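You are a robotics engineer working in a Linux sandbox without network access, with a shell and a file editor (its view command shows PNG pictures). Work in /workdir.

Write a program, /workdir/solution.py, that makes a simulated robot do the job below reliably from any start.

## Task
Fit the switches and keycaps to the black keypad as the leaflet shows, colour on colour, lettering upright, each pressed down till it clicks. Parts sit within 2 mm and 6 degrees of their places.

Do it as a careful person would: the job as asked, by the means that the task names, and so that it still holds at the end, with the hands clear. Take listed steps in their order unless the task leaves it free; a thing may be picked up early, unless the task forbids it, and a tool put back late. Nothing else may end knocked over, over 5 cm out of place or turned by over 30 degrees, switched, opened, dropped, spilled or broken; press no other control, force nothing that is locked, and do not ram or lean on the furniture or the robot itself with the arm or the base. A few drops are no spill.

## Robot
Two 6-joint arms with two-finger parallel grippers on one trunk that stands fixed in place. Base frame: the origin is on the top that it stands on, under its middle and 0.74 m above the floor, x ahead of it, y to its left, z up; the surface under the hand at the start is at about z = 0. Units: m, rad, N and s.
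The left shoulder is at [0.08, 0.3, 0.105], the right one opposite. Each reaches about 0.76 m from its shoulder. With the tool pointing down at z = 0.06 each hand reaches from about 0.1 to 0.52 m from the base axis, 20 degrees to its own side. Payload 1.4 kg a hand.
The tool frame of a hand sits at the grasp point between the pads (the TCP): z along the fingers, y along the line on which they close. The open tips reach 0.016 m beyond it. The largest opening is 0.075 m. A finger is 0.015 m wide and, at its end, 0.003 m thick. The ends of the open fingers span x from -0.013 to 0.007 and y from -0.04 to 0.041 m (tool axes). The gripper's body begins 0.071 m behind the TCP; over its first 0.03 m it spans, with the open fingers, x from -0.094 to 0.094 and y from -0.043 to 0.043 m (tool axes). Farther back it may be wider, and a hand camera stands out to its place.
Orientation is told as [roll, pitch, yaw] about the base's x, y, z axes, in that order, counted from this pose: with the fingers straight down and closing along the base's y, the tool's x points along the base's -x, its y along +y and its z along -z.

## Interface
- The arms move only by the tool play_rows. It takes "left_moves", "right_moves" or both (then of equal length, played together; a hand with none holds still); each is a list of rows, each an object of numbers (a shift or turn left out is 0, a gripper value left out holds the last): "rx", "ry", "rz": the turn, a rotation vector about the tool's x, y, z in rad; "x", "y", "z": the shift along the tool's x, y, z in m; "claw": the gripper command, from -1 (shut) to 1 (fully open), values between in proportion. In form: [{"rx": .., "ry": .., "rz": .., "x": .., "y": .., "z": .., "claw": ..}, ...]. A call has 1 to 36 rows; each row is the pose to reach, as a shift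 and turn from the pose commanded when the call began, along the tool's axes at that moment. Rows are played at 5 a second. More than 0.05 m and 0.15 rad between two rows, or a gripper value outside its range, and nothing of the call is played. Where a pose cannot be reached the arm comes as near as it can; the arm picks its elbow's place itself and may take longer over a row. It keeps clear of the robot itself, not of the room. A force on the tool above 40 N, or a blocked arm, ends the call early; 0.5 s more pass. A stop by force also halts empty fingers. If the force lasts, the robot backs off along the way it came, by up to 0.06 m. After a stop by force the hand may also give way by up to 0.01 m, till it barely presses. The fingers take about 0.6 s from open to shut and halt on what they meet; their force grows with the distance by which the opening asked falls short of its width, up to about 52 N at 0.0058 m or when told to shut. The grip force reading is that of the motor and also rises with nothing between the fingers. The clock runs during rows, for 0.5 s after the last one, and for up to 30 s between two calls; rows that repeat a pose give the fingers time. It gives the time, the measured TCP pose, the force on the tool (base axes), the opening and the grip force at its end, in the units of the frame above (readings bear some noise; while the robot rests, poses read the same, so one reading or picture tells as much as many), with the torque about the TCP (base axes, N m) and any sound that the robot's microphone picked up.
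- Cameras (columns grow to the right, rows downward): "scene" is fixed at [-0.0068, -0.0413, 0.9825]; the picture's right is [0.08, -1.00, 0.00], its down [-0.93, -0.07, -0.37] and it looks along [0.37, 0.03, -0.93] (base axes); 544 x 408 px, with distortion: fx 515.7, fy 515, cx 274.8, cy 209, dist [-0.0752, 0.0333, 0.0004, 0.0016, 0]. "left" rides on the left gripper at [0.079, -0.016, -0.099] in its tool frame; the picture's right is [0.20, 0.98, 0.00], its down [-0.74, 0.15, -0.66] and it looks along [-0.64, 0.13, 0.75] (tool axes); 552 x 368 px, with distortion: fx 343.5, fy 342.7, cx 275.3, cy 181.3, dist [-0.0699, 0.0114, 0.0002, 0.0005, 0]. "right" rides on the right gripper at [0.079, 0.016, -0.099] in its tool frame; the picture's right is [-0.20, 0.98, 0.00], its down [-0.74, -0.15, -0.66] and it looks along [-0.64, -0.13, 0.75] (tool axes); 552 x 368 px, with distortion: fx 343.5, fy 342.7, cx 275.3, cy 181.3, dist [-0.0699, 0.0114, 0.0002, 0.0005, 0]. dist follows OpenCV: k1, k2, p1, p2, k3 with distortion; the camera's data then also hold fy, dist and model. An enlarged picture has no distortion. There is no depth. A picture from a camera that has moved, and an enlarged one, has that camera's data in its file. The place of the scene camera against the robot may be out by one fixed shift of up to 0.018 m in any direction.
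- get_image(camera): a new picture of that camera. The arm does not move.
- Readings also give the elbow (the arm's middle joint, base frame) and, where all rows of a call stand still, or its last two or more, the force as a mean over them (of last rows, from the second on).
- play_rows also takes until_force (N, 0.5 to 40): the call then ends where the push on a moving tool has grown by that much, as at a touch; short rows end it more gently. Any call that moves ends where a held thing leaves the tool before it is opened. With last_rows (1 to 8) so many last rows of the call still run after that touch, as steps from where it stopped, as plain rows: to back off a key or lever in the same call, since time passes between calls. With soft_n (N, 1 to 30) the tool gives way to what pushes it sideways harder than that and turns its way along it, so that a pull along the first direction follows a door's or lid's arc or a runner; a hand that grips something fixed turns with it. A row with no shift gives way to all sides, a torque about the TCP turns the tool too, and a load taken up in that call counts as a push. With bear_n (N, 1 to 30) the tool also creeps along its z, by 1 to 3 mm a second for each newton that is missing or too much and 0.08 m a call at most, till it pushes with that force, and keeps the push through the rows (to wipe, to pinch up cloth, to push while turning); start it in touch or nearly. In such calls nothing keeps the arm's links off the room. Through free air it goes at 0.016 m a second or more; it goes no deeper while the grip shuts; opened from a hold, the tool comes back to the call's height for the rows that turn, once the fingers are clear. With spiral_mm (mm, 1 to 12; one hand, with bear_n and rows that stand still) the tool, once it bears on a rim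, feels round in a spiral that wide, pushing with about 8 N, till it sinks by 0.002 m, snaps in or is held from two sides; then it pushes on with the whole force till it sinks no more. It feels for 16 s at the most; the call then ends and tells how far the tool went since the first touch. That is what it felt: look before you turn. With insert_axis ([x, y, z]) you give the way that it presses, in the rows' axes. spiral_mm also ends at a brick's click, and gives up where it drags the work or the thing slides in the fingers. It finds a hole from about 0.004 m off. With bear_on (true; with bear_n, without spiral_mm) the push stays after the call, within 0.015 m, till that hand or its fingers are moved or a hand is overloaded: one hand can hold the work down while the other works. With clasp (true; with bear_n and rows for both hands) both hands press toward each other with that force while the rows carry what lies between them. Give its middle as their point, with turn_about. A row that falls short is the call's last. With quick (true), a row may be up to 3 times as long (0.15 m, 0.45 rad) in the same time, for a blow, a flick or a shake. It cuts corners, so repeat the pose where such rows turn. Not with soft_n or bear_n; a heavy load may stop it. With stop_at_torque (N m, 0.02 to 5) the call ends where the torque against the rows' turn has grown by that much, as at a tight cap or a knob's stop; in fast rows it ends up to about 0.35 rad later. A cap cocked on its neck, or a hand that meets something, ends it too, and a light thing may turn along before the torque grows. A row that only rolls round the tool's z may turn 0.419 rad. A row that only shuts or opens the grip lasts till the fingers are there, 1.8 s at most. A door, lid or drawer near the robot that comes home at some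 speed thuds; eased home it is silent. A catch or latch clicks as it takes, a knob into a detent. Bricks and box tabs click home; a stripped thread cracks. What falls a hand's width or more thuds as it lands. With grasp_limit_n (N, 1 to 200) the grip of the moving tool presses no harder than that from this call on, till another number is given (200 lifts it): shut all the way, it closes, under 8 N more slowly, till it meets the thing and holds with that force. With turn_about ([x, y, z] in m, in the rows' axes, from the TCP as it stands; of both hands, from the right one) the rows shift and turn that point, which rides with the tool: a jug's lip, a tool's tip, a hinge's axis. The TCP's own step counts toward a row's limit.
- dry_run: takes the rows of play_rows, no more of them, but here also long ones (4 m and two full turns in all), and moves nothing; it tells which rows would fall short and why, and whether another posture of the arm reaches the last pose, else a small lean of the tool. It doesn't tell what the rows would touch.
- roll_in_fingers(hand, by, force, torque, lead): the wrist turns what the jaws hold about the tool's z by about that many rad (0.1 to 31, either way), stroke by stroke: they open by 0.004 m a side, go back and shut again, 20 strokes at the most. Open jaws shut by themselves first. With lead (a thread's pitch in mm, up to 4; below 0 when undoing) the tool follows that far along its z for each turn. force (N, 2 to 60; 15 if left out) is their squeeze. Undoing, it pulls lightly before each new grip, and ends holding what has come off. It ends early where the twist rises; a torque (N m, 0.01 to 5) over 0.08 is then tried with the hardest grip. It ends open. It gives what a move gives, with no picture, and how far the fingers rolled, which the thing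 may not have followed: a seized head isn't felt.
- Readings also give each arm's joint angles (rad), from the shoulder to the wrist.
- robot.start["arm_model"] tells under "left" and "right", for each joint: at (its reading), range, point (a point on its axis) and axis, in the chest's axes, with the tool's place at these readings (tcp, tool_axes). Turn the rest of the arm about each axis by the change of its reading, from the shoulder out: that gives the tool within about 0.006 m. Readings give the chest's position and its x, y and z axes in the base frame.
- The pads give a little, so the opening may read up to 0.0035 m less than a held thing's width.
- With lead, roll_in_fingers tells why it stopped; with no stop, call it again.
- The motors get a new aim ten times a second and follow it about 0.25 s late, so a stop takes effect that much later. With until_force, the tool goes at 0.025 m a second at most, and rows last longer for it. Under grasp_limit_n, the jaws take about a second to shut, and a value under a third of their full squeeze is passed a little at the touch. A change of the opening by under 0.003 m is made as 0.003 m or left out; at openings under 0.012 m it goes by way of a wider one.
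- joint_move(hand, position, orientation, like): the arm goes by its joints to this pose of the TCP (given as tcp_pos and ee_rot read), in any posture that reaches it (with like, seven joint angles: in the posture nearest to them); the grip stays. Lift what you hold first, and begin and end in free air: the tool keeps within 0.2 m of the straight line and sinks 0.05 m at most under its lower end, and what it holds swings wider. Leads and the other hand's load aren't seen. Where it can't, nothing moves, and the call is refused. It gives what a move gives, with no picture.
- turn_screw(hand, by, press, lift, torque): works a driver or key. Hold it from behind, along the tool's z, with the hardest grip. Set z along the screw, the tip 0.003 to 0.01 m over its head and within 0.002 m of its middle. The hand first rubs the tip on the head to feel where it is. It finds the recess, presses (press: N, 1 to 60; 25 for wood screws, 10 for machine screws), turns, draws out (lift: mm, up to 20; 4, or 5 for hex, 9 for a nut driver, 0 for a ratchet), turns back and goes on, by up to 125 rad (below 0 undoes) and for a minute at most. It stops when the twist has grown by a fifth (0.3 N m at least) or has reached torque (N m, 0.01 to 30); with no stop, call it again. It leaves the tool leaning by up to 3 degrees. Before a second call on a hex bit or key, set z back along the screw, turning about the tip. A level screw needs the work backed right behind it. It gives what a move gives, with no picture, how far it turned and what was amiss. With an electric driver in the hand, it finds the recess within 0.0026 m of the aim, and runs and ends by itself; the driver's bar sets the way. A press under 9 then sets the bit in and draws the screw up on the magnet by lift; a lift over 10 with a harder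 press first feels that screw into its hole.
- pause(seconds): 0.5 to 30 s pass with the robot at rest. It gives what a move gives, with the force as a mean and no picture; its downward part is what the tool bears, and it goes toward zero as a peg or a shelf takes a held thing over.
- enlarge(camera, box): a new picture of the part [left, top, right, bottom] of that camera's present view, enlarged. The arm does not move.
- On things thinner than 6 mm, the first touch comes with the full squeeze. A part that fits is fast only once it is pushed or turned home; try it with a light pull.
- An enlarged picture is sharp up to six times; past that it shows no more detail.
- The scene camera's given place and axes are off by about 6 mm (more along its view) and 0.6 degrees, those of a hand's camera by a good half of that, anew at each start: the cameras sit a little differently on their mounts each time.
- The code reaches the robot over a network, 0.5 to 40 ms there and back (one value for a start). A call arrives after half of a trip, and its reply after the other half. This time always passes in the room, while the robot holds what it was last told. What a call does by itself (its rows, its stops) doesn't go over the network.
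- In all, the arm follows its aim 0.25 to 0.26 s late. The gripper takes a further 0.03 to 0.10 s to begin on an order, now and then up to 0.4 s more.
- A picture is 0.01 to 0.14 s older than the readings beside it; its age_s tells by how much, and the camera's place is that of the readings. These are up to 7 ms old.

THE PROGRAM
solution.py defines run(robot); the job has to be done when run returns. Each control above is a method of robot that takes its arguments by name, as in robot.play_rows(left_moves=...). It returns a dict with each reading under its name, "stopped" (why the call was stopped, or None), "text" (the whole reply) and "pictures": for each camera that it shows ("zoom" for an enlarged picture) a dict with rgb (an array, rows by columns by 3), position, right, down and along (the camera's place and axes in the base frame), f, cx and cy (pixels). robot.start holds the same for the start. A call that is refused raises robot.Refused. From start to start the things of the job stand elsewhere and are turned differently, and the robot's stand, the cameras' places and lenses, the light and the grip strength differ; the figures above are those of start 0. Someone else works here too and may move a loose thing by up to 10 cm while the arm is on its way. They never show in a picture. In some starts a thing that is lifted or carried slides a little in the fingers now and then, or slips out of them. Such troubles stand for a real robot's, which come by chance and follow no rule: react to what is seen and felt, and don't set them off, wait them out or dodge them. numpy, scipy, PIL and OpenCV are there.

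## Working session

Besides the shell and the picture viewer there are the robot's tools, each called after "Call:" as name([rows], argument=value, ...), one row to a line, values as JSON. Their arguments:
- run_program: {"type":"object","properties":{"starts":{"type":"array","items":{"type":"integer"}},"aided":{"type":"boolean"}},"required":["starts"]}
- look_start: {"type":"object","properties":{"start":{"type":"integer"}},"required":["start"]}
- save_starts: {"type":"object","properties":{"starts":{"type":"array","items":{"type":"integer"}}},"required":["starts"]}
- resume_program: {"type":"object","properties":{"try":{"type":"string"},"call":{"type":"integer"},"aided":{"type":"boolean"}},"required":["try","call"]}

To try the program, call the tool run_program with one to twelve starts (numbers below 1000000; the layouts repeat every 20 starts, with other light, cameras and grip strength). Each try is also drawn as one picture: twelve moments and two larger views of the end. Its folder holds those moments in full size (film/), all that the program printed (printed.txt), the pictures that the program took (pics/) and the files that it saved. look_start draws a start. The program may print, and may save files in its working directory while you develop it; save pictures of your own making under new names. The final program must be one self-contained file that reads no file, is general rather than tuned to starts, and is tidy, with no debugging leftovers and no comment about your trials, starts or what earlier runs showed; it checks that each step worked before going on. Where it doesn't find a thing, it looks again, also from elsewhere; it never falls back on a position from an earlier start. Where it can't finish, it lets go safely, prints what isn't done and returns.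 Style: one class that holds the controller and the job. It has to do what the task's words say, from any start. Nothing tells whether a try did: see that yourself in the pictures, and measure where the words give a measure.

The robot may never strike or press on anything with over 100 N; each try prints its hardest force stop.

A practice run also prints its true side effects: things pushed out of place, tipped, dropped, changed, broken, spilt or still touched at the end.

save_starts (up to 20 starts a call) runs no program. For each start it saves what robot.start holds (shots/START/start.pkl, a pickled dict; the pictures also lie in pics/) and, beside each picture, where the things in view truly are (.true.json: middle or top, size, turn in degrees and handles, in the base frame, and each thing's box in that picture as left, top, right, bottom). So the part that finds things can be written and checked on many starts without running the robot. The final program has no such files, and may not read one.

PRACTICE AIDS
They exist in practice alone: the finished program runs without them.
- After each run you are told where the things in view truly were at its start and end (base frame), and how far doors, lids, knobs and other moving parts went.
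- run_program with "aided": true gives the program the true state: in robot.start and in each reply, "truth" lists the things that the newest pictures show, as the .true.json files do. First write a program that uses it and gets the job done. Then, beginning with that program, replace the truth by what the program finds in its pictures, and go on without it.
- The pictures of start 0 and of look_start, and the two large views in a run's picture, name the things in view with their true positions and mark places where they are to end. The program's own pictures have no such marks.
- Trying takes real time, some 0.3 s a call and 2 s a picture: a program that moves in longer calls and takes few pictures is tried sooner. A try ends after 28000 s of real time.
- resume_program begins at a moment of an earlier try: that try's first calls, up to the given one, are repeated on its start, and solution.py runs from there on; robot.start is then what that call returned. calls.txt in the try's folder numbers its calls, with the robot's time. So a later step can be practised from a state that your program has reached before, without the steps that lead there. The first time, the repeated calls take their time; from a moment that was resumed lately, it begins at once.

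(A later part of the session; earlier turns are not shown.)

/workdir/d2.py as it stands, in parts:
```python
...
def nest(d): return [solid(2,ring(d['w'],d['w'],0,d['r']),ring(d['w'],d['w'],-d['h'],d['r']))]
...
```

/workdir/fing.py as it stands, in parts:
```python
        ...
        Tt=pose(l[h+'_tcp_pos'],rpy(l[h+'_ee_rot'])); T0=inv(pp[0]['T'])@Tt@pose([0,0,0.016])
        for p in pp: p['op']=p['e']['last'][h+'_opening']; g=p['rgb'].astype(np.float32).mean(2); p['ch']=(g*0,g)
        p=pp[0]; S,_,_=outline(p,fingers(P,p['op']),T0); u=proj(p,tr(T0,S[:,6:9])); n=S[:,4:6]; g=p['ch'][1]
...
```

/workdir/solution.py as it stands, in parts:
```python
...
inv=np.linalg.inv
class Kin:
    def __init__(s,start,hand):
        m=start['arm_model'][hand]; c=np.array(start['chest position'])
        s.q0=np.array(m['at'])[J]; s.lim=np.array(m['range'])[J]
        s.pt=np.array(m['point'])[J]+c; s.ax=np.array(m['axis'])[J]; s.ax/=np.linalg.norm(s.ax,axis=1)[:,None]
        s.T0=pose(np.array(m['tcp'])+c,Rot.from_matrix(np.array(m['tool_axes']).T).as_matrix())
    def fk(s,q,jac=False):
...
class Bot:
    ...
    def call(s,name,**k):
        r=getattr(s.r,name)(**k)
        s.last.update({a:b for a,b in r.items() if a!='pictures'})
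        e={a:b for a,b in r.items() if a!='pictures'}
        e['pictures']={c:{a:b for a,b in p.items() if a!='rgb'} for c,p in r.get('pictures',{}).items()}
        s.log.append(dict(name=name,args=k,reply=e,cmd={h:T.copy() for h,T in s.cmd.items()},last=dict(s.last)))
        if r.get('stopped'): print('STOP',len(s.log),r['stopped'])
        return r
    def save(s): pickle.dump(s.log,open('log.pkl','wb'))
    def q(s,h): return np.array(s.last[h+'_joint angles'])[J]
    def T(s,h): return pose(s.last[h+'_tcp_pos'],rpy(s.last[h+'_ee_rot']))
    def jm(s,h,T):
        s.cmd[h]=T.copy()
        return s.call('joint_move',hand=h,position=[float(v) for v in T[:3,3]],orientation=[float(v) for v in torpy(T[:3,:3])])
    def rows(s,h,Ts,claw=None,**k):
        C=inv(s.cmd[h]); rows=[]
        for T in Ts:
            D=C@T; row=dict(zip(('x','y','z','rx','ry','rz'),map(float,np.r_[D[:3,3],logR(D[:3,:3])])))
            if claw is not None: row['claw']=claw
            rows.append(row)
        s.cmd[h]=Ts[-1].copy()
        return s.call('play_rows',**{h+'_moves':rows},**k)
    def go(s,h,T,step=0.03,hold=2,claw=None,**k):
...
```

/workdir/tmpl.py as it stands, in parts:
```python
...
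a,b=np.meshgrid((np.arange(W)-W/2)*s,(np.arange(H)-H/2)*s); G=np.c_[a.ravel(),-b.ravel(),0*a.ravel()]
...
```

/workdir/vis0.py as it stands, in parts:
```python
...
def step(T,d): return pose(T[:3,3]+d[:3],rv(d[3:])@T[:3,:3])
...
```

Call:
run_program(starts=[5])

```text
start 5: the program ran to its end; ended at 36 s after 19 calls; force stops 0; side effects: none; picture: runs/012_start5/film.png
truly, at the start (base frame, m): red key switch middle [0.36, -0.028, 0.013], turned -166.0 degrees; red keycap middle [0.43, -0.096, 0.012], turned -49.0 degrees; yellow key switch middle [0.358, 0.111, 0.014], turned -2.0 degrees; yellow keycap middle [0.443, -0.306, 0.012], turned -73.0 degrees; green key switch middle [0.349, 0.028, 0.013], turned 168.0 degrees; green keycap middle [0.409, -0.143, 0.012], turned 113.0 degrees; blue key switch middle [0.44, 0.064, 0.013], turned 108.0 degrees; blue keycap middle [0.371, -0.318, 0.012], turned 131.0 degrees; orange key switch middle [0.319, -0.021, 0.013], turned -172.0 degrees; orange keycap middle [0.333, -0.467, 0.012], turned 36.0 degrees; keypad case middle [0.345, -0.13, 0.022], turned -90.0 degrees; grey job board middle [0.355, -0.13, 0.008], turned -90.0 degrees; keypad leaflet middle [0.63, -0.127, 0.133], turned -89.0 degrees
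truly, at the end (base frame, m): red key switch middle [0.361, -0.028, 0.013], turned -166.0 degrees; red keycap middle [0.43, -0.096, 0.012], turned -49.0 degrees; yellow key switch middle [0.358, 0.111, 0.014], turned -2.0 degrees; yellow keycap middle [0.443, -0.306, 0.012], turned -73.0 degrees; green key switch middle [0.35, 0.028, 0.013], turned 168.0 degrees; green keycap middle [0.409, -0.143, 0.012], turned 113.0 degrees; blue key switch middle [0.44, 0.064, 0.013], turned 108.0 degrees; blue keycap middle [0.371, -0.318, 0.012], turned 131.0 degrees; orange key switch middle [0.32, -0.022, 0.013], turned -172.0 degrees; orange keycap middle [0.333, -0.467, 0.012], turned 36.0 degrees; keypad case middle [0.345, -0.13, 0.022], turned -90.0 degrees; grey job board middle [0.355, -0.13, 0.008], turned -90.0 degrees; keypad leaflet middle [0.63, -0.127, 0.133], turned -89.0 degrees
read ok # notes
   45 [ 271.6 -198.    49.8] [-0.5 -0.9 89.4] dq [ 3.6 10.8 12.3 -7.4  8.6 -6.5] F [-0.5  0.2  2. ] tau [0.07, -0.38, -0.31, 0.15, -0.03, 0.04]
   35 [ 271.4 -197.8   39.8] [-0.5 -0.9 89.4] dq [ 2.5 11.9 11.4 -7.6  8.5 -7.6] F [ 0.2 -1.1  1. ] tau [-0.27, -0.16, -0.04, 0.16, 0.17, 0.01]
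   28 [ 272.1 -197.7   33.9] [-0.5 -0.9 89.4] dq [  3.8  11.8  16.3 -12.4   8.6  -6.4] F [0.4 0.1 1.1] tau [-0.03, -0.25, -0.35, -0.06, 0.06, -0.01]
   22 [ 272.4 -197.5   27.7] [-0.6 -0.9 89.4] dq [  3.   12.3  15.1 -10.1   7.4  -7.1] F [ 0.2 -0.4  2.1] tau [-0.12, -0.42, -0.4, 0.08, 0.12, 0.0]
   16 [ 271.8 -197.7   21.8] [-0.5 -0.9 89.4] dq [  3.1  14.   14.  -12.3   8.5  -7. ] F [-0.4  0.1  1.8] tau [0.07, -0.37, -0.29, 0.09, -0.01, 0.01]
   10 [ 272.  -197.    20.1] [-0.5 -0.9 89.5] dq [  1.1  20.7  26.3 -31.2   8.5  -7. ] F [-0.3  0.2  8. ] tau [0.05, -1.68, -1.59, 0.22, 0.14, 0.03]
    4 [ 272.2 -197.4   19.8] [-0.6 -0.7 89.5] dq [ -0.4  32.3  38.9 -55.4   3.5  -8.5] F [-0.1  2.  15. ] tau [0.42, -3.27, -3.44, 0.09, 0.11, 0.01]
   -2 [ 272.5 -197.7   19.4] [-0.9 -0.3 89.7] dq [ -4.7  44.2  50.5 -78.7  -5.1  -8.7] F [-2.   1.8 19.6] tau [0.63, -4.13, -3.83, 0.56, 0.12, 0.04]
   -8 [ 272.4 -197.8   19. ] [-0.9 -0.2 89.8] dq [  -5.8   56.5   62.9 -104.5   -6.7   -8.8] F [-3.2  3.1 25. ] tau [1.04, -5.29, -4.87, 0.71, 0.01, 0.08]
  -14 [ 271.  -198.8   17.5] [-0.7  0.1 89.8] dq [  -6.9   68.4   70.3 -130.1   -8.5   -9.8] F [-3.   1.7 28. ] tau [0.7, -5.81, -5.19, 0.98, 0.3, 0.08]
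up [ 272.8 -198.9   36. ] [-1.1 -0.1 89.6] dq [-2.8 12.7 13.2 -9.1 -9.3 -8.7] F [0.  0.8 1.8] tau [0.11, -0.39, -0.51, -0.05, -0.01, 0.06]
bear5 [ 272.4 -199.1   20.5] [-0.8  0.  89.6] dq [ -2.2 -15.9 -25.2  52.5  -8.   -8.2] F [-1.   0.3  7.1] tau [0.18, -1.51, -1.29, 0.25, 0.08, 0.02]

bear12 [ 272.4 -199.    20.1] [-0.8  0.  89.6] dq [ -2.5 -16.8 -26.   54.3  -8.   -8.5] F [-1.9  1.6 13.6] tau [0.52, -2.85, -2.58, 0.44, -0.01, 0.09]

bear20 [ 272.7 -199.3   19.5] [-0.9  0.  89.6] dq [ -1.6 -16.7 -28.8  58.6  -9.2  -7.6] F [-2.4  1.9 21.8] tau [0.66, -4.59, -4.2, 0.66, 0.19, 0.08]

up [ 267.7 -203.3   29.7] [ 1.   1.3 89.6] dq [   0.6  -64.2 -109.6  145.9   -8.6   -5.7] F [-0.9  0.9 -1.7] tau [0.25, 0.36, 0.41, -0.01, -0.23, 0.06]
```

```bash
cd /workdir
python3 - <<'E'
import numpy as np,cv2
t=np.load('tm.npy'); print(t.shape,t.dtype,t.max())
cv2.imwrite('v/a.png',np.clip(t[...,::-1] if t.ndim==3 else t,0,255).astype(np.uint8))
E
cat tmpl.py | head -50; cat start0/pics/000_right.json; cat runs/009_start0/pics/005_zoom.json
```

```text
(700, 1500, 3) float32 255.0
exec(open('vis0.py').read())
from scipy.optimize import least_squares
from scipy.ndimage import gaussian_filter
# keypad frame: u along the row (to knob), v to the title, w up; origin top face centre
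RK=rv([0,0,-np.pi/2]); US=np.array([-52,-32,-12,8,28])*1e-3
p=json.load(open('runs/003_start0/pics/006_zoom.json')); p={k:np.array(v) if isinstance(v,list) else v for k,v in p.items()}
im=cv2.imread('runs/003_start0/pics/006_zoom.png')
s=0.0001; W,H=1500,700
a,b=np.meshgrid((np.arange(W)-W/2)*s,(np.arange(H)-H/2)*s); G=np.c_[a.ravel(),-b.ravel(),0*a.ravel()]
an=np.radians(-0.33); g=(G@rv([0,0,an]).T)/0.982+[-0.0030,0.0148,0]
uv=project(p,np.c_[0.345+g[:,1],-0.13-g[:,0],np.full(W*H,0.022)]).astype(np.float32).reshape(H,W,2)
tm=cv2.remap(im[...,::-1].copy(),uv[...,0],uv[...,1],cv2.INTER_CUBIC).astype(np.float32)
band=((abs(b)>0.0125)&(abs(b)<0.029)&(a>-0.062)&(a<0.038))
sel=np.nonzero((band&((np.arange(W)%3==0)[None])&((np.arange(H)%3==0)[:,None])).ravel())[0]
views=[]
for d,kp in(('runs/009_start0',[0.345,-0.13,0.024]),('runs/009_start2',[0.295,-0.08,0.024])):
    for p in loadpics(d):
        if p['kind']!='zoom' or p['f']>600: continue
        T=inv(p['T'])@pose(kp,RK); hsv=cv2.cvtColor(p['rgb'].astype(np.float32)/255,cv2.COLOR_RGB2HSV)
        X=np.c_[US,np.full(5,-0.0172),np.zeros(5)]; u=proj(p,tr(T,X)); C=[]
        for c,h in HUE.items():
            m=(abs((hsv[...,0]-h+180)%360-180)<(11 if h<100 else 25))&(hsv[...,1]>0.3)&(hsv[...,2]>0.42)
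            n,L,st,cc=cv2.connectedComponentsWithStats(m.astype(np.uint8)); C.append(cc[1:][(st[1:,4]>25)&(st[1:,4]<600)])
        C=[C[i] for i in(0,2,3,4,1)]; best=(0,)
        for i in range(5):
            for c in C[i]:
                if np.linalg.norm(c-u[i])>60: continue
                m={j:C[j][np.argmin(np.linalg.norm(C[j]-u[j]-c+u[i],axis=1))] for j in range(5) if len(C[j])}
                m={j:x for j,x in m.items() if np.linalg.norm(x-u[j]-c+u[i])<13}
                if len(m)>best[0]: best=(len(m),m)
        if best[0]<4: print('few',p['file']); continue
        m=best[1]; r=least_squares(lambda d:np.r_[(proj(p,tr(step(T,d),X[list(m)]))-list(m.values())).ravel(),d[3:]*10],np.zeros(6),loss='soft_l1')
        views.append(dict(p=p,T=step(T,r.x),kp=kp,d=d))
def warp(p,T,X,img):
    u=proj(p,tr(T,X)); return map_coordinates(img,[u[:,1],u[:,0]],order=1,mode='nearest')
for rd in range(3):
    tg=tm.max(2); acc=[]; 
    for v in views:
        p=v['p']; T=v['T']; img=p['rgb'].max(2).astype(np.float32); px=T[2,3]/p['f']
        for sg in ((2.5,1.2,0) if rd==0 else (0,)):
            I=gaussian_filter(img,sg)-gaussian_filter(img,8); t=gaussian_filter(tg,np.hypot(sg,0.6*(rd>0))*px/s)-gaussian_filter(tg,8*px/s); t=t.ravel()[sel]
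            r=least_squares(lambda d:warp(p,step(T,d[:6]),G[sel],I)-d[6]*t,np.r_[np.zeros(6),1],loss='cauchy',f_scale=15,x_scale=[1e-3]*3+[.02]*3+[1],diff_step=None,max_nfev=15)
            T=step(T,r.x[:6])
        v['T']=T; v['cc']=np.corrcoef(warp(p,T,G[sel],I),t)[0,1]
        if v['cc']>0.85 and T[2,3]<0.2:
            u=proj(p,tr(T,G)).astype(np.float32).reshape(H,W,2); acc.append(cv2.remap(p['rgb'],u[...,0],u[...,1],cv2.INTER_CUBIC))
    print(rd,len(views),len(acc),np.percentile([v['cc'] for v in views],[0,10,50,90]))
    tm=np.median(np.array(acc),0).astype(np.float32)
pickle.dump([dict(v,p={k:x for k,x in v['p'].items()}) for v in views],open('kviews.pkl','wb'))
np.save('tm.npy',tm); o=tm[...,::-1].astype(np.uint8).copy()
{"position": [0.32, -0.2792, 0.2246], "right": [0.2076, 0.9782, 0.0109], "down": [0.7441, -0.1651, 0.6473], "along": [0.6349, -0.1262, -0.7622], "f": 343.5, "cx": 275.3, "cy": 181.3, "fy": 342.7, "dist": [-0.0699, 0.0114, 0.0002, 0.0005, 0], "model": "radial", "age_s": 0.104}{"position": [0.3645, -0.3105, 0.1561], "right": [0.2103, 0.9776, 0.0056], "down": [0.739, -0.1627, 0.6537], "along": [0.64, -0.1332, -0.7568], "f": 1749.0, "cx": 313.5, "cy": 290.2, "age_s": 0.082}
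```

View /workdir/v/a.png

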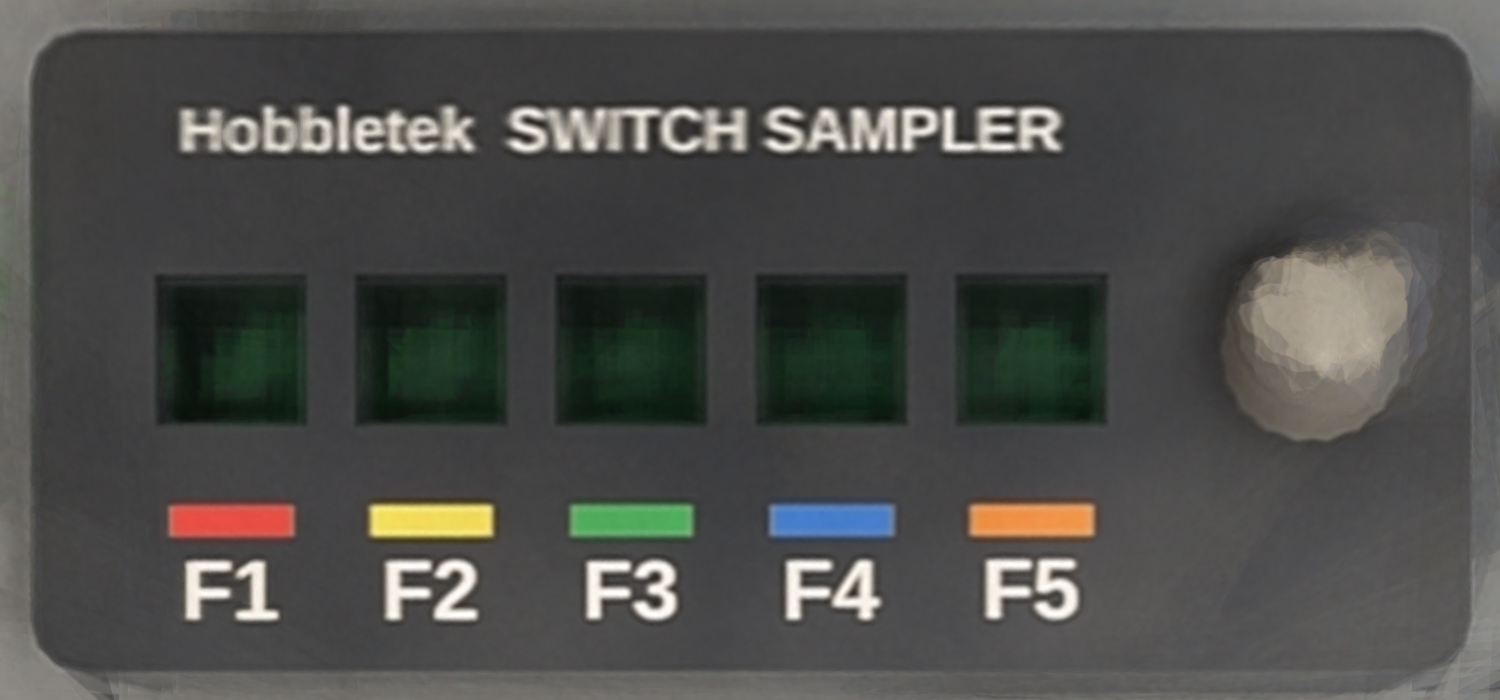

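```bash
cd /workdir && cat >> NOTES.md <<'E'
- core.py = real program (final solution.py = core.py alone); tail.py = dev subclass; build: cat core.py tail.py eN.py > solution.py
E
cat > core.py <<'E'
"""Fits the key switches and keycaps to the sampler keypad.

Everything is measured with the hand cameras, by fitting the contours of small solid models to
enlarged pictures. The fingers show where each camera sits, and views of the keypad give the
errors of the joint readings. A part that cannot go to its socket in one grip is put down in a
better pose and gripped anew. It is then lined up over its socket, pressed till it clicks and
checked in a picture.

Lengths are in metres, except in the outlines of shapes, which are in millimetres. The hand
frame has the tool's axes and lies midway between the ends of the fingertips.
"""
from itertools import permutations
from types import SimpleNamespace as Record

import cv2
import numpy as np
from numpy.linalg import inv, norm
from scipy.ndimage import gaussian_filter1d, map_coordinates, maximum_filter1d
from scipy.optimize import least_squares
from scipy.spatial import ConvexHull
from scipy.spatial.transform import Rotation

MM = 0.001
X, Y, Z = np.eye(3)
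DOWN = np.diag([-1.0, 1.0, -1.0, 1.0])


# ---------------------------------------------------------------- poses

def frame(position=(0, 0, 0), turn=(0, 0, 0)):
    """Pose from a position and a rotation vector; both may be stacks."""
    position, turn = np.broadcast_arrays(np.asarray(position, float), np.asarray(turn, float))
    angle = norm(turn, axis=-1)[..., None, None] / np.pi
    skew = np.cross(np.eye(3), turn[..., None, :])
    pose = np.zeros(position.shape[:-1] + (4, 4))
    pose[..., :3, :3] = np.eye(3) + np.sinc(angle) * skew + np.sinc(angle / 2) ** 2 / 2 * skew @ skew
    pose[..., :3, 3], pose[..., 3, 3] = position, 1
    return pose


def turned(axis, degrees):
    return frame(turn=np.multiply.outer(np.radians(degrees), axis))


def raised(pose, height):
    return frame(np.multiply.outer(height, Z)) @ pose


def product(*stacks):
    """All products of one pose from each stack."""
    result = np.eye(4)[None]
    for stack in stacks:
        result = (result[:, None] @ np.reshape(stack, (1, -1, 4, 4))).reshape(-1, 4, 4)
    return result


def apply(pose, points):
    return np.asarray(points) @ pose[:3, :3].T + pose[:3, 3]


def offset(pose, origin):
    """Shift and turn from origin to pose, as six numbers."""
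    turn = pose[..., :3, :3] @ np.swapaxes(origin[..., :3, :3], -1, -2)
    turn = Rotation.from_matrix(turn.reshape(-1, 3, 3)).as_rotvec().reshape(turn.shape[:-1])
    return np.concatenate([pose[..., :3, 3] - origin[..., :3, 3], turn], axis=-1)


def nudged(pose, step):
    return frame(pose[:3, 3] + step[:3], step[3:]) @ frame(-pose[:3, 3]) @ pose


def tilt(pose):
    """Degrees between the pose's z and the vertical."""
    return np.degrees(np.arccos(np.clip(pose[..., 2, 2], -1, 1)))


# ---------------------------------------------------------------- shapes: lists of convex solids

COLOURED, DARK, LIGHT, HIDING = 1, 2, 3, 4


def solid(tone, *rings):
    points = np.vstack(rings) * MM
    hull = ConvexHull(points)
    faces = hull.equations
    edges = [(*np.delete(hull.simplices[f], k), f, g) for f in range(len(faces))
             for k, g in enumerate(hull.neighbors[f]) if g > f and faces[f, :3] @ faces[g, :3] < 0.99999]
    return Record(tone=tone, points=points, faces=faces, edges=np.array(edges),
                  planes=np.unique(faces.round(7), axis=0))


def box(tone, xs, ys, zs):
    return solid(tone, [(x, y, z) for x in xs for y in ys for z in zs])


def square(width, z, radius=0.0):
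    """Corner points of a level square with rounded corners."""
    arc = np.exp(1j * np.linspace(0, np.pi / 2, 4 if radius else 1))
    points = np.outer(1j ** np.arange(4), (width / 2 - radius) * (1 + 1j) + radius * arc).ravel()
    return np.c_[points.real, points.imag, np.full(len(points), z)]


def circle(radius, z, x=0.0):
    points = x + radius * np.exp(2j * np.pi * np.arange(16) / 16)
    return np.c_[points.real, points.imag, np.full(16, z)]


def strokes(tone, z, *rectangles):
    """Print on a level face, as rectangles (x0, x1, y0, y1)."""
    return [box(tone, r[:2], r[2:], (z, z + 0.02)) for r in rectangles]


def moved(shape, pose, tone=None):
    back = inv(pose)
    return [Record(tone=tone or s.tone, points=apply(pose, s.points), faces=s.faces @ back,
                   edges=s.edges, planes=s.planes @ back) for s in shape]


def corners(shape):
    return np.vstack([s.points for s in shape])


def wire(shape, spacing):
    """Points along all edges of a shape."""
    points = np.vstack([np.linspace(a, b, int(norm(b - a) / spacing) + 2)
                        for s in shape for a, b in s.points[s.edges[:, :2]]])
    return points[np.unique(np.round(points / (0.6 * spacing)), axis=0, return_index=True)[1]]


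def fingers(opening):
    return [s for side in (1, -1) for s in moved(FINGER, np.diag([1, side, 1, 1]) @ frame(Y * opening / 2))]


# The parts in the leaflet's order, with their hues in degrees.
HUES = {'red': 2, 'yellow': 46, 'green': 134, 'blue': 218, 'orange': 23}

# A switch has its origin under its flange, a cap in the middle of its lower rim.
SWITCH = [solid(DARK, circle(1.19, -8.35), circle(1.82, -7.5), circle(1.82, -5.48)),
          solid(DARK, square(12.19, -5.48), square(13.6, -4.25), square(13.6, 0)),
          solid(COLOURED, square(15.6, 0), square(15.6, 1.03)),
          solid(COLOURED, square(13.96, 1.03, 0.82), square(13.33, 6.32, 0.82)),
          solid(COLOURED, square(5.7, 6.32), square(5.7, 9.3)),
          box(COLOURED, (-2, 2), (-0.44, 0.44), (9.3, 13.22)),
          box(COLOURED, (-0.44, 0.44), (-2, 2), (9.3, 13.22))]
CAP_TOP = 11.3
CAP = [solid(COLOURED, square(18, 0, 0.8), square(15.5, CAP_TOP, 2))]
LETTER = strokes(DARK, CAP_TOP, (-4.2, -2.95, -2.9, 2.85), (-2.95, 0, 1.9, 2.85), (-2.95, -0.1, -0.8, 0.15))

# The keypad has its origin in the middle of its plate, with x along the sockets toward the knob.
SOCKETS = np.array([-52.0, -32.0, -12.0, 8.0, 28.0])
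STRIPE_Y = -17.02
CASE_HEIGHT = 18 * MM
KEYPAD = [box(DARK, (-72, 72), (-32, 32), (-18, 0)), solid(DARK, circle(9, 0, 56), circle(9, 13, 56))]
PRINT = strokes(
    LIGHT, 0,
    *[(x - 6.1, x + 6.3, STRIPE_Y - 1.6, STRIPE_Y + 1.6) for x in SOCKETS],
    *[stroke for x in SOCKETS - 4.41 for stroke in
      ((x, x + 1.42, -26.9, -21.03), (x + 1.42, x + 4.2, -22.07, -21.03), (x + 1.42, x + 4.1, -24.78, -23.73))],
    *[(x - 0.4, x + 0.4, 19.9, 24.25) for x in (-56.3, -53.3, -40.7, -30, -13.5, -10.9, -3.9, -1.1, 15.7, 19.8, 23.2)],
    (-12.5, -9.2, 23.42, 24.25), (20.2, 22.2, 19.9, 20.72), (23.6, 26, 23.45, 24.25), (23.6, 26, 19.9, 20.72))
# The room that the leaflet takes up as it leans back behind the keypad.
LEAFLET = [box(DARK, (-225, 225), (180 + 0.57 * z, 400), (-24, z - 14)) for z in range(0, 280, 10)]
NEST = [solid(DARK, square(22, 0, 2), square(22, 9, 2))]

# One finger (y outward from its pad), the rest of the gripper, and the camera in its own frame.
KNUCKLE = [(4.85, 7.73, -27.2), (4.88, 0.64, -24), (-24.9, 0.4, -19.6), (-26, 8, -24)]
ROOT = [(4.89, 15.4, -45.75), (4.44, 1.73, -42.7), (-41.9, 1.8, -40.1), (-39.6, 14.4, -39)]
FINGER = [solid(DARK, [(4.48, 0, -0.37), (-6.27, 0, -0.17), (5.38, 1.97, -0.51), (4.7, 3.1, -0.6),
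                       (-4.5, 2.9, -1), (4.76, 0, -12.7)], KNUCKLE),
          solid(DARK, KNUCKLE, ROOT),
          solid(HIDING, ROOT, [(x, y, -66) for x in (-92, 6) for y in (2, 28)])]
BODY = [box(HIDING, (-95, 6), (-43, 43), (-100, -70)), box(HIDING, (-76, -12), (-32, 32), (-210, -100))]
CAMERA = [box(HIDING, (-14, 14), (-14, 14), (-22, 6))]
FINGER_WIRE = np.vstack([wire(FINGER[:1], 3.5 * MM), wire(FINGER[1:], 10 * MM)])
TIPS = frame((0.001, 0, 0.016))


def grips(centre):
    """Hand poses in a part's frame, leaning about the line of closing, and what each costs."""
    depths = np.array([2, 0, -2, -3.5]) * MM
    poses = product(frame(Z * centre), turned(Z, [0, 90, 180, 270]), turned(Y, np.arange(-180, 180, 5)),
                    DOWN, frame(np.outer(depths, Z)))
    return Record(poses=poses, costs=np.resize([0, 0.3, 0.6, 1.2], len(poses)))


# rests: tilts at which a part lies still; perches: those in which it is put down for a new grip;
# seat: height of its origin over the plate when home; entry: that height as it first touches.
KINDS = {
    'switch': Record(shape=SWITCH, grips=grips(0.5 * MM), width=(13.3 * MM, 15.6 * MM),
                     rests=(102, 77, 30, 0, 137, 180), perches=(102, 30), seat=0.0, entry=5.5 * MM),
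    'cap': Record(shape=CAP, grips=grips(6 * MM), width=(15.5 * MM, 18 * MM),
                  rests=(0, 96, 180), perches=(0, 96), seat=6.5 * MM, entry=13.3 * MM)}


# ---------------------------------------------------------------- pictures

def project(picture, pose, points):
    local = apply(inv(picture.pose) @ pose, points)
    return local[..., :2] / np.maximum(local[..., 2:], MM) * picture.f + picture.centre


def rays(picture, pixels):
    """Lines of sight in the base frame, scaled to unit depth."""
    flat = (np.asarray(pixels) - picture.centre) / picture.f
    return np.concatenate([flat, np.ones_like(flat[..., :1])], axis=-1) @ picture.pose[:3, :3].T


def sample(image, pixels):
    return map_coordinates(image, [pixels[..., 1], pixels[..., 0]], order=1, mode='nearest')


def chroma(picture, colour):
    """How much of the colour each pixel holds; greys give zero."""
    axis = cv2.cvtColor(np.float32([[[HUES[colour], 1, 1]]]), cv2.COLOR_HSV2RGB)[0, 0]
    axis -= axis.mean()
    return picture.rgb @ (axis / norm(axis))


def paint(picture, shape, pose, step=1):
    """The shape's tones as the picture would show them, at every step-th pixel."""
    canvas = np.zeros(picture.value[::step, ::step].shape, np.uint8)
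    eye = apply(inv(pose), picture.pose[:3, 3])
    for body in sorted(shape, key=lambda s: -abs(s.points[:, 2].mean() - eye[2])):
        pixels = np.clip(project(picture, pose, body.points) / step, -9999, 9999)
        cv2.fillConvexPoly(canvas, cv2.convexHull((pixels * 16).astype(np.int32)), body.tone, shift=4)
    return canvas


def colour_mask(picture, colour):
    hue, saturation, value = np.moveaxis(cv2.cvtColor(picture.rgb, cv2.COLOR_RGB2HSV), -1, 0)
    gaps = {name: abs((hue - centre + 180) % 360 - 180) for name, centre in HUES.items()}
    nearest = gaps[colour] <= np.minimum(np.min(list(gaps.values()), axis=0), 28)
    return nearest & (saturation > 0.33) & (saturation * value > 20)


def blobs(picture, mask, height):
    """Patches of the mask that are wholly in view, with their place and size at that height."""
    hidden = np.pad(paint(picture, picture.hand, np.eye(4))[1:-1, 1:-1], 1, constant_values=1)
    hidden = cv2.dilate(hidden, np.ones((5, 5), np.uint8)) > 0
    count, labels, stats, centres = cv2.connectedComponentsWithStats(mask.astype(np.uint8))
    cut = np.bincount(labels[hidden], minlength=count) > 0
    found = []
    for label in np.flatnonzero(stats[1:, 4] >= 10) + 1:
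        ray = rays(picture, centres[label])
        depth = (height - picture.pose[2, 3]) / min(ray[2], -0.01)
        found.append(Record(place=picture.pose[:3, 3] + depth * ray, pixel=centres[label], cut=cut[label],
                            area=stats[label, 4] * (depth / picture.f / MM) ** 2 / norm(ray), mask=labels == label))
    return found


def first_hit(shape, eye, directions):
    """Index of the solid that each line of sight meets first, or -1."""
    nearest, index = np.full(len(directions), np.inf), np.full(len(directions), -1)
    for k, body in enumerate(shape):
        slope = body.planes[:, :3] @ directions.T
        reach = -(body.planes @ np.r_[eye, 1])[:, None] / np.where(slope == 0, 1e-12, slope)
        enter, leave = np.where(slope < 0, reach, 0).max(0), np.where(slope < 0, np.inf, reach).min(0)
        hit = (enter < leave) & (enter < nearest)
        nearest[hit], index[hit] = enter[hit], k
    return index


def contour(picture, shape, pose, hiding):
    """Points on the shape's visible borders, their normals in the picture and the tones either side."""
    eye = apply(inv(pose), picture.pose[:3, 3])
    points, normals, owners = [], [], []
    for k, body in enumerate(shape):
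        facing = (body.faces @ np.r_[eye, 1] > 0)[body.edges[:, 2:]]
        ends = body.points[body.edges[facing[:, 0] != facing[:, 1], :2]]
        pixels = project(picture, pose, ends)
        for (a, b), (p, q) in zip(ends, pixels):
            count = min(int(norm(q - p) / 3), 150)
            normal = (q - p)[::-1] * (1, -1) / (norm(q - p) + 1e-9)
            points.append(a + np.outer(np.arange(count) + 0.5, b - a) / max(count, 1))
            normals += [normal * np.sign(normal @ (p - pixels.mean((0, 1))))] * count
            owners += [k] * count
    points, normals = np.vstack(points), np.reshape(normals, (-1, 2))
    pixels = project(picture, pose, points)
    scene = shape + moved(hiding, inv(pose), HIDING)
    probes = pixels + np.multiply.outer([-0.1, 0.1, -1.2, 2], normals)
    hits = first_hit(scene, eye, rays(picture, probes.reshape(-1, 2)) @ pose[:3, :3]).reshape(4, -1)
    inner, outer, deep, far = np.array([s.tone for s in scene] + [0])[hits]
    keep = (hits[0] == owners) & (inner != outer) & (inner == deep) & (outer == far) & (inner != HIDING)
    keep &= (outer != HIDING) | (inner == COLOURED)
    keep &= ((pixels > 4) & (pixels < np.array(picture.value.shape[::-1]) - 5)).all(1)
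    return points[keep], normals[keep], inner[keep], outer[keep]


def fit(picture, shape, pose, colour=None, search=0.0, hiding=None, firmness=15.0):
    """Moves the shape till its borders lie on the picture's edges.

    It is first shifted across the view by up to `search`. `firmness` holds its turn near the given
    one. The score is the share of its borders that ends up on an edge.
    """
    hiding = picture.hand if hiding is None else hiding
    images = picture.value, chroma(picture, colour) if colour else picture.value
    camera, start = picture.pose, pose
    scale = picture.f / apply(inv(camera), pose[:3, 3])[2]
    for radius in [0] * (search > 0) + [r for r in (18, 12, 8) if r < 1.6 * MM * scale] + [5, 3, 2, 2]:
        points, normals, inner, outer = contour(picture, shape, pose, hiding)
        if len(points) < 25:
            return Record(pose=start, score=0.0)
        tinted = (inner == COLOURED) | (outer == COLOURED)
        sign = np.where((inner == COLOURED) | (inner == LIGHT), 1, -1)
        pixels = project(picture, pose, points)

        def brightness(at):
            return sign * np.where(tinted, sample(images[1], at), sample(images[0], at))

        if radius == 0:
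            grid = np.linspace(-1, 1, 31) * search * scale
            shifts = np.stack(np.meshgrid(grid, grid), -1).reshape(-1, 1, 2)
            probe = normals * max(1.5, grid[1] - grid[0])
            contrast = np.tanh((brightness(pixels + shifts - probe) - brightness(pixels + shifts + probe)) / 25)
            shift = shifts[contrast.mean(1).argmax(), 0] / scale
            pose = frame(camera[:3, :2] @ shift) @ pose
            continue
        steps = np.arange(-radius - 3, radius + 3.1, 0.5)
        line = pixels + np.multiply.outer(steps, normals)
        profile = sum(brightness(line + k * normals[:, ::-1] * (1, -1)) for k in (-1, 0, 1)) / 3
        slope = -2 * gaussian_filter1d(profile, 1.6, axis=0, order=1)
        peak = (slope * np.exp(-0.5 * (steps[:, None] / (radius + 0.5)) ** 2))[5:-5].argmax(0) + 5
        before, top, after = (slope[peak + k, np.arange(len(peak))] for k in (-1, 0, 1))
        fine = np.clip((before - after) / np.minimum(before - 2 * top + after, -1e-6), -2, 2) / 4
        edges = pixels + (steps[peak] + fine)[:, None] * normals
        for _ in range(4):
            local = apply(inv(camera) @ pose, points)
            miss = ((edges - project(picture, pose, points)) * normals).sum(1)
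            weight = (top > 2) / (1 + (miss / max(0.5, radius / 4)) ** 2) / radius
            pull = np.c_[normals, -(normals * local[:, :2]).sum(1) / local[:, 2]] * picture.f / local[:, 2:]
            pull = pull @ camera[:3, :3].T
            rows = np.c_[pull, np.cross(points @ pose[:3, :3].T, pull)]
            prior = np.repeat([100.0, firmness], 3) ** 2
            pose = nudged(pose, np.linalg.solve(rows.T * weight @ rows + np.diag(prior),
                                                rows.T * weight @ miss + prior * offset(start, pose)))
    return Record(pose=pose, score=np.mean((top > 2) & (abs(miss) < 1.2)))


def likeness(picture, shape, pose, seen, step=4):
    """Overlap between the painted shape and the tones seen."""
    drawn = paint(picture, shape, pose, step)
    return np.sum((drawn == seen) & (drawn > 0)) / max(np.sum((drawn > 0) | (seen == COLOURED)), 1)


def recognise(picture, blob, kind, colour):
    """Pose of a part of that kind that best explains the coloured blob."""
    shape = KINDS[kind].shape
    seen = np.where(picture.value < 0.45 * np.median(picture.value), DARK, 0).astype(np.uint8)
    outlines = cv2.findContours(blob.mask.astype(np.uint8), cv2.RETR_EXTERNAL, cv2.CHAIN_APPROX_NONE)[0]
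    seen = cv2.drawContours(seen, outlines, -1, COLOURED, cv2.FILLED)[::4, ::4]
    patch, eye = np.argwhere(seen == COLOURED)[:, ::-1] * 4, picture.pose[:3, 3]
    guesses = []
    for rest in KINDS[kind].rests:
        for pose in frame(blob.place) @ turned(Z, np.arange(0, 360 if rest % 180 else 90, 12)) @ turned(Y, rest):
            for _ in range(2):
                drawn = np.argwhere(paint(picture, shape, pose, 4) == COLOURED)[:, ::-1] * 4
                if min(len(drawn), len(patch)) > 3:
                    origin, growth = project(picture, pose, np.zeros(3)), np.sqrt(len(patch) / len(drawn))
                    ray = rays(picture, patch.mean(0) + (origin - drawn.mean(0)) * growth)
                    pose[:3, 3] = eye + ray / norm(ray) * norm(pose[:3, 3] - eye) / growth
            guesses.append((likeness(picture, shape, pose, seen), pose))
    results = [fit(picture, shape, pose, colour) for _, pose in sorted(guesses, key=lambda g: -g[0])[:4]]
    for result in results:
        result.kind = kind
        result.score *= likeness(picture, shape, result.pose, seen)
    return max(results, key=lambda result: result.score)


def read_letter(picture, pose, colour):
    """The cap's pose turned so that its lettering is upright, or None if no F is to be seen."""
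    across, up = np.meshgrid(np.arange(-5, 0.4, 0.2), np.arange(-3.6, 3.7, 0.2))
    points = np.c_[across.ravel(), up.ravel(), np.full(up.size, CAP_TOP + 0.01)] * MM
    ink = np.any([(points @ s.planes[:, :3].T + s.planes[:, 3] < 0).all(1) for s in LETTER], axis=0)
    poses, image = pose @ turned(Z, [0, 90, 180, 270]), -chroma(picture, colour)
    matches = [np.corrcoef(sample(image, project(picture, p, points)), ink)[0, 1] for p in poses]
    second, best = np.sort(np.nan_to_num(matches))[-2:]
    return poses[np.argmax(matches)] if best > 0.5 and best > second + 0.12 else None


def find_keypad(picture, height):
    """Pose of the keypad and the colours of its sockets, from the row of five stripes."""
    marks = [(colour, blob.place) for colour in HUES
             for blob in blobs(picture, colour_mask(picture, colour), height) if 6 < blob.area < 70]
    places, best = np.array([place for _, place in marks]), Record(score=0.0)
    span = (SOCKETS[-1] - SOCKETS[0]) * MM
    for first, last in permutations(places, 2):
        stretch = norm(last - first) / span
        gaps = norm(np.linspace(first, last, 5)[:, None] - places, axis=2)
        colours = [marks[k][0] for k in gaps.argmin(1)]
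        if abs(stretch - 1) > 0.2 or gaps.min(1).max() > 3.5 * MM or len(set(colours)) < 5:
            continue
        eye, heading = picture.pose[:3, 3], np.arctan2(*(last - first)[1::-1])
        row = frame(eye + ((first + last) / 2 - eye) / stretch, heading * Z)
        for pose in row @ turned(X, [-5, 0, 5]) @ frame(np.array([-SOCKETS[2], -STRIPE_Y, 0]) * MM):
            result = fit(picture, PRINT, fit(picture, PRINT[:5], pose, firmness=60).pose)
            if result.score > best.score:
                best, result.colours = result, colours
    return best


# ---------------------------------------------------------------- kinematics

JOINTS = [0, 1, 3, 4, 5, 6]                        # the third of the seven readings is fixed
STIFFNESS = np.array([100, 110, 95, 10, 10, 10])   # N m / rad


def forward(arm, joints):
    """Tool pose at these joint readings; they may be a stack."""
    turns = (joints - arm.home)[..., None] * arm.axes
    links = frame(arm.points, turns) @ frame(-arm.points)
    pose = arm.tool
    for k in range(5, -1, -1):
        pose = links[..., k, :, :] @ pose
    return pose


def inverse(arm, tool):
    """Joint readings for a stack of tool poses, with the elbow up; NaN where out of reach."""
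    base, normal, bend, roll = arm.points[0], arm.axes[1], arm.axes[4], arm.axes[5]
    ahead = np.cross(normal, Z)
    plane = ahead - 1j * Z
    wrist = arm.points[4] + bend * (bend @ (arm.points[5] - arm.points[4]))
    shoulder, elbow, forearm, centre = (np.vstack([arm.points[1:4], wrist]) - base) @ plane
    motion = tool @ inv(arm.tool)
    target = (motion @ np.r_[wrist, 1])[..., :3] - base
    swing = np.arctan2(target @ normal, target @ ahead)
    unswing = frame(turn=-np.multiply.outer(swing, Z))[..., :3, :3]
    rest, target = unswing @ motion[..., :3, :3], (unswing @ target[..., None])[..., 0]
    pitch = np.angle((np.cross(normal, rest @ roll) @ plane) / (np.cross(normal, roll) @ plane))
    span = target @ plane - (centre - forearm) * np.exp(1j * pitch) - shoulder
    upper, lower = elbow - shoulder, forearm - elbow
    cosine = (abs(span) ** 2 - abs(upper) ** 2 - abs(lower) ** 2) / (2 * abs(upper * lower))
    fold = np.arccos(np.clip(cosine, -1, 1)) - np.angle(lower / upper)
    lift = np.angle(span / (upper + lower * np.exp(1j * fold)))
    rest = frame(turn=-np.multiply.outer(pitch, normal))[..., :3, :3] @ rest
    wag = np.arctan2(rest @ roll @ np.cross(bend, roll), rest @ roll @ roll)
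    spin = np.arctan2(bend @ rest @ np.cross(bend, roll), bend @ rest @ bend)
    joints = arm.home + np.stack([swing, lift, fold, pitch - lift - fold, wag, spin], axis=-1)
    return np.where(abs(cosine)[..., None] < 1, joints, np.nan)


def leeway(arm, joints):
    """Angle to the nearest joint limit; negative where there is no posture."""
    room = np.minimum(joints - arm.limits[:, 0], arm.limits[:, 1] - joints).min(-1)
    return np.nan_to_num(room, nan=-1.0)


# ---------------------------------------------------------------- the job

SQUEEZE = 20.0          # N
HOVER = 24 * MM         # from where a grip or a place is approached
PLAY = 5 * MM           # between an open finger and the part
GRID = np.array([0.0, -0.8]), (800, 1600)   # corner and size of the height maps, in cells of 1 mm


class KeypadJob:
    """Controls the two arms and does the job."""

    def __init__(self, robot):
        self.robot = robot
        self.readings = dict(robot.start)
        self.arms = [self.describe_arm(side) for side in ('right', 'left')]
        self.parts = [Record(kind=kind, colour=colour, name=f'{colour} {kind}', pose=None, lettered=False, seated=False)
                      for kind in KINDS for colour in HUES]
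        self.keypad, self.sockets, self.board = None, {}, 0.006
        self.nests, self.views = [], []

    # ------------------------------------------------------------ the arms

    def describe_arm(self, side):
        start = self.robot.start
        model, chest, lens = start['arm_model'][side], np.array(start['chest position']), start['pictures'][side]
        axes = np.array(model['axis'])[JOINTS]
        tool = frame(chest + model['tcp'], Rotation.from_matrix(np.transpose(model['tool_axes'])).as_rotvec())
        camera = frame(lens['position'], Rotation.from_matrix(np.c_[lens['right'], lens['down'], lens['along']]).as_rotvec())
        return Record(side=side, home=np.array(model['at'])[JOINTS], limits=np.array(model['range'])[JOINTS],
                      points=chest + np.array(model['point'])[JOINTS], axes=axes / norm(axes, axis=1)[:, None],
                      tool=tool, lens=lens, camera=inv(self.read_tool(side) @ TIPS) @ camera,
                      offsets=np.zeros(6), tips=TIPS, command=None, part=None, held=None,
                      sag=np.array([0, -0.006, 0, 0, 0, 0]), slack=np.array([6, 15, 14, 10, 9, 8]) * 0.001)

    def call(self, control, **arguments):
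        reply = getattr(self.robot, control)(**arguments)
        self.readings.update(reply)
        return reply

    def read_tool(self, side):
        turn = Rotation.from_euler('xyz', self.readings[side + '_ee_rot']).as_rotvec()
        return frame(self.readings[side + '_tcp_pos'], turn) @ DOWN

    def joints(self, arm):
        return inverse(arm, self.read_tool(arm.side))

    def opening(self, arm):
        return self.readings[arm.side + '_opening']

    def hand(self, arm, joints=None):
        """Where the hand truly is at these joint readings, or now."""
        return forward(arm, (self.joints(arm) if joints is None else joints) + arm.offsets) @ arm.tips

    def posture(self, arm, hand):
        return inverse(arm, hand @ inv(arm.tips)) - arm.offsets

    def jacobian(self, arm, joints):
        return offset(self.hand(arm, joints + 1e-4 * np.eye(6)), self.hand(arm, joints)).T / 1e-4

    def hold_still(self, arm):
        """Commands the arm to where it is, so that its command is known."""
        arm.command = self.joints(arm) + arm.sag
        tool = forward(arm, arm.command)
        self.call('joint_move', hand=arm.side, position=tool[:3, 3].tolist(),
                  orientation=Rotation.from_matrix((tool @ DOWN)[:3, :3]).as_euler('xyz').tolist(),
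                  like=self.readings[arm.side + '_joint angles'])

    def play(self, arm, commands):
        """Sends joint commands as rows and returns the replies' text."""
        commands = np.vstack([arm.command, np.clip(commands, *(arm.limits + (0.005, -0.005)).T)])
        tools = forward(arm, commands)
        steps = offset(tools[1:], tools[:-1])
        counts = np.maximum(norm(steps[:, :3], axis=1) / 0.042, norm(steps[:, 3:], axis=1) / 0.135).astype(int) + 1
        commands = np.vstack([np.linspace(a, b, n + 1)[1:] for a, b, n in zip(commands, commands[1:], counts)])
        text = ''
        for chunk in np.split(commands, range(36, len(commands), 36)):
            rows = offset(inv(forward(arm, arm.command)) @ forward(arm, chunk), np.eye(4))
            moves = [dict(zip(('x', 'y', 'z', 'rx', 'ry', 'rz'), row)) for row in rows.tolist()]
            reply = self.call('play_rows', **{arm.side + '_moves': moves})
            arm.command, text = chunk[-1], text + reply['text']
            if reply['stopped']:
                self.hold_still(arm)
                raise RuntimeError(f'the {arm.side} arm was stopped: {reply["stopped"]}')
        return text

    def follow(self, arm, path):
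        """Follows a joint path, commanding each joint ahead by what its friction holds it back."""
        start = self.joints(arm)
        behind = np.vstack([start, start, start, path])[:len(path)]
        way = np.clip((path - behind) / 0.001, -1, 1)
        self.play(arm, np.vstack([start + arm.sag + way[0] * arm.slack, path + arm.sag + way * arm.slack]))
        lead = arm.command - self.joints(arm) - arm.sag
        surplus = np.where(abs(way[-1]) == 1, np.clip(lead - way[-1] * arm.slack, -0.004, 0.004), 0)
        arm.sag = arm.sag + 0.15 * surplus
        arm.slack = arm.slack + 0.15 * surplus * way[-1]

    def glide(self, arm, hand, step=4 * MM):
        """Moves the hand along a straight line."""
        start = self.hand(arm)
        change = offset(hand, start)
        count = int(max(norm(change[:3]) / step, norm(change[3:]) / 0.05)) + 2
        path = self.posture(arm, np.array([nudged(start, change * k / count) for k in range(1, count + 1)]))
        if leeway(arm, path).min() < 0:
            raise RuntimeError(f'the {arm.side} arm is at the end of its reach')
        self.follow(arm, path)

    def align(self, arm, hand, tolerance):
        """Corrects the hand's pose till the readings agree with it."""
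        for _ in range(8):
            error = offset(hand, self.hand(arm))
            if norm(error[:3]) < tolerance and norm(error[3:]) < 0.02:
                break
            self.glide(arm, hand, step=MM)

    def set_opening(self, arm, opening):
        claw = float(np.clip(opening / 0.0375 - 1, -1, 1))
        self.call('play_rows', **{arm.side + '_moves': [{'claw': claw}]}, grasp_limit_n=SQUEEZE)

    # ------------------------------------------------------------ keeping clear of things

    def hand_points(self, arm, opening):
        finger = FINGER_WIRE + Y * opening / 2
        return np.vstack([finger, finger * (1, -1, 1), wire(BODY + moved(CAMERA, arm.camera), 16 * MM)])

    def height_map(self, margin, without=()):
        """Height of what stands on the board, each thing widened by the margin."""
        things = [s for pose in self.nests for s in moved(NEST, pose)]
        things += [] if self.keypad is None else moved(KEYPAD + LEAFLET, self.keypad)
        things += [s for part in self.parts if part.pose is not None and not any(part is p for p in without)
                   for s in moved(KINDS[part.kind].shape, part.pose)]
        heights = np.full(GRID[1], self.board, np.float32)
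        for points in sorted((s.points for s in things), key=lambda p: p[:, 2].max()):
            outline = cv2.convexHull(np.round((points[:, :2] - GRID[0]) / MM).astype(np.int32)[:, ::-1].copy())
            cv2.fillConvexPoly(heights, outline, float(points[:, 2].max()))
            cv2.polylines(heights, [outline], True, float(points[:, 2].max()), round(2 * margin / MM))
        return heights

    @staticmethod
    def clearance(heights, poses, points):
        """How far the lowest of the points is over the height map, for each of the poses."""
        x, y, z = np.moveaxis(np.float32(poses[..., :3, :]) @ np.float32(np.c_[points, np.ones(len(points))].T), -2, 0)
        rows = np.clip((x - GRID[0][0]) / MM + 0.5, 0, GRID[1][0] - 1).astype(int)
        columns = np.clip((y - GRID[0][1]) / MM + 0.5, 0, GRID[1][1] - 1).astype(int)
        return (z - heights[rows, columns]).min(-1)

    def travel(self, arm, goal):
        """Goes to a posture by the joints, lifted from the shoulder no more than things on the way need."""
        for other in self.arms:
            if other is not arm and abs(self.joints(other) - other.park).max() > 0.1:
                self.move_over(other, other.park)
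        self.move_over(arm, goal)

    def move_over(self, arm, goal):
        start, heights = self.joints(arm), self.height_map(12 * MM)
        points = self.hand_points(arm, self.opening(arm))
        if arm.part:
            points = np.vstack([points, apply(arm.held, corners(KINDS[arm.part.kind].shape))])
        lifts = np.outer(np.arange(0, 0.7, 0.02), -np.eye(6)[1])
        for stops in ((start, goal), (start, arm.park, goal)):
            path = np.vstack([np.linspace(a, b, int(abs(b - a).max() / 0.03) + 2) for a, b in zip(stops, stops[1:])])
            clear = self.clearance(heights, self.hand(arm, path[:, None] + lifts), points) > 9 * MM
            if clear.any(1).all():
                break
        else:
            raise RuntimeError(f'the {arm.side} arm finds no free way')
        lift = gaussian_filter1d(maximum_filter1d(lifts[clear.argmax(1)], 9, axis=0, mode='nearest' if 0 else 'nearest') * 0
                                 - maximum_filter1d(-lifts[clear.argmax(1)], 9, axis=0), 2, axis=0)
        path = np.vstack([start, path + lift, goal])
        hands = self.hand(arm, path)
        steps = offset(hands[1:], hands[:-1])
        length = np.r_[0, np.cumsum(np.maximum(norm(steps[:, :3], axis=1) / 0.03, norm(steps[:, 3:], axis=1) / 0.11))]
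        share = np.linspace(0, 1, int(1.3 * length[-1]) + 4)[1:]
        marks = length[-1] * (share - 0.6 * np.sin(2 * np.pi * share) / (2 * np.pi)) 
        self.follow(arm, np.transpose([np.interp(marks, length, column) for column in path.T]))

    # ------------------------------------------------------------ looking

    def picture(self, arm, point=None, width=None):
        """An undistorted, white-balanced picture: the whole view, or that width around a point."""
        hand = self.hand(arm)
        size = np.array(arm.lens['rgb'].shape[1::-1])
        corner, window = np.zeros(2), size
        if point is not None:
            x, y, depth = apply(inv(hand @ arm.camera), point)
            focal = arm.lens['f'] / max(depth, 0.05)
            window = size * np.clip(focal * width / size[0], 1 / 6, 1)
            corner = np.clip((arm.lens['cx'] + focal * x, arm.lens['cy'] + focal * y) - window / 2, 0, size - window)
        area = np.r_[corner, corner + window].astype(int).tolist()
        zoom = self.call('enlarge', camera=arm.side, box=area)['pictures']['zoom']
        rgb = np.float32(zoom['rgb'])
        grey = rgb.mean(2)
        plain = (np.ptp(rgb, axis=2) < 0.25 * rgb.max(2)) & (grey > 30) & (grey < 240)
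        if plain.any():
            rgb /= np.median(rgb[plain] / grey[plain, None], axis=0)
        return Record(rgb=rgb, value=rgb.max(2), f=zoom['f'], centre=np.array([zoom['cx'], zoom['cy']]),
                      pose=hand @ arm.camera, hand=moved(fingers(self.opening(arm)) + BODY, hand))

    def viewpoints(self, arm, point, distance):
        """Postures that show the point above the fingertips, and the hand's poses there."""
        hands = product(turned(Z, np.arange(-180, 180, 15)), turned(Y, [-30, -15, 0, 15, 30]), DOWN)
        sight = np.array([0, -0.26, 0.965]) * distance
        hands[:, :3, 3] = point - (hands @ arm.camera @ np.r_[sight, 1])[:, :3]
        joints = self.posture(arm, hands)
        room = self.clearance(self.height_map(25 * MM), hands, self.hand_points(arm, 0.02))
        good = (leeway(arm, joints) > 0.1) & (room > 0.035) & (hands[:, 0, 3] > 0.17)
        return joints[good], hands[good]

    def look_at(self, arm, point, distance, yaw=0):
        """Brings the point into view, with the hand turned about that way; tells whether it can."""
        joints, hands = self.viewpoints(arm, point, distance)
        if len(joints):
            self.travel(arm, joints[norm(offset(hands, turned(Z, yaw) @ DOWN)[:, 3:], axis=1).argmin()])
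        return len(joints) > 0

    def nearer_arm(self, point):
        return min(self.arms, key=lambda arm: norm(arm.points[0] - point))

    def find_camera(self, arm):
        """Finds where the camera sits on the hand from how it sees the fingers."""
        self.set_opening(arm, 0.045)
        results = []
        for swing in (0, -0.4, 0.4, -0.8, 0.8):
            self.move_over(arm, arm.park + swing * np.eye(6)[5])
            hand = self.hand(arm)
            picture = self.picture(arm, apply(hand, Z * -0.012), 0.085)
            result = fit(picture, fingers(self.opening(arm)), hand, search=0.009, hiding=[], firmness=500)
            results.append((result.score, inv(result.pose) @ picture.pose))
            if result.score > 0.6:
                break
        arm.camera = max(results, key=lambda result: result[0])[1]
        self.set_opening(arm, 0.005)

    def sight_keypad(self, arm, picture):
        """Adds a view of the keypad to those that calibrate the arms; tells whether there was one."""
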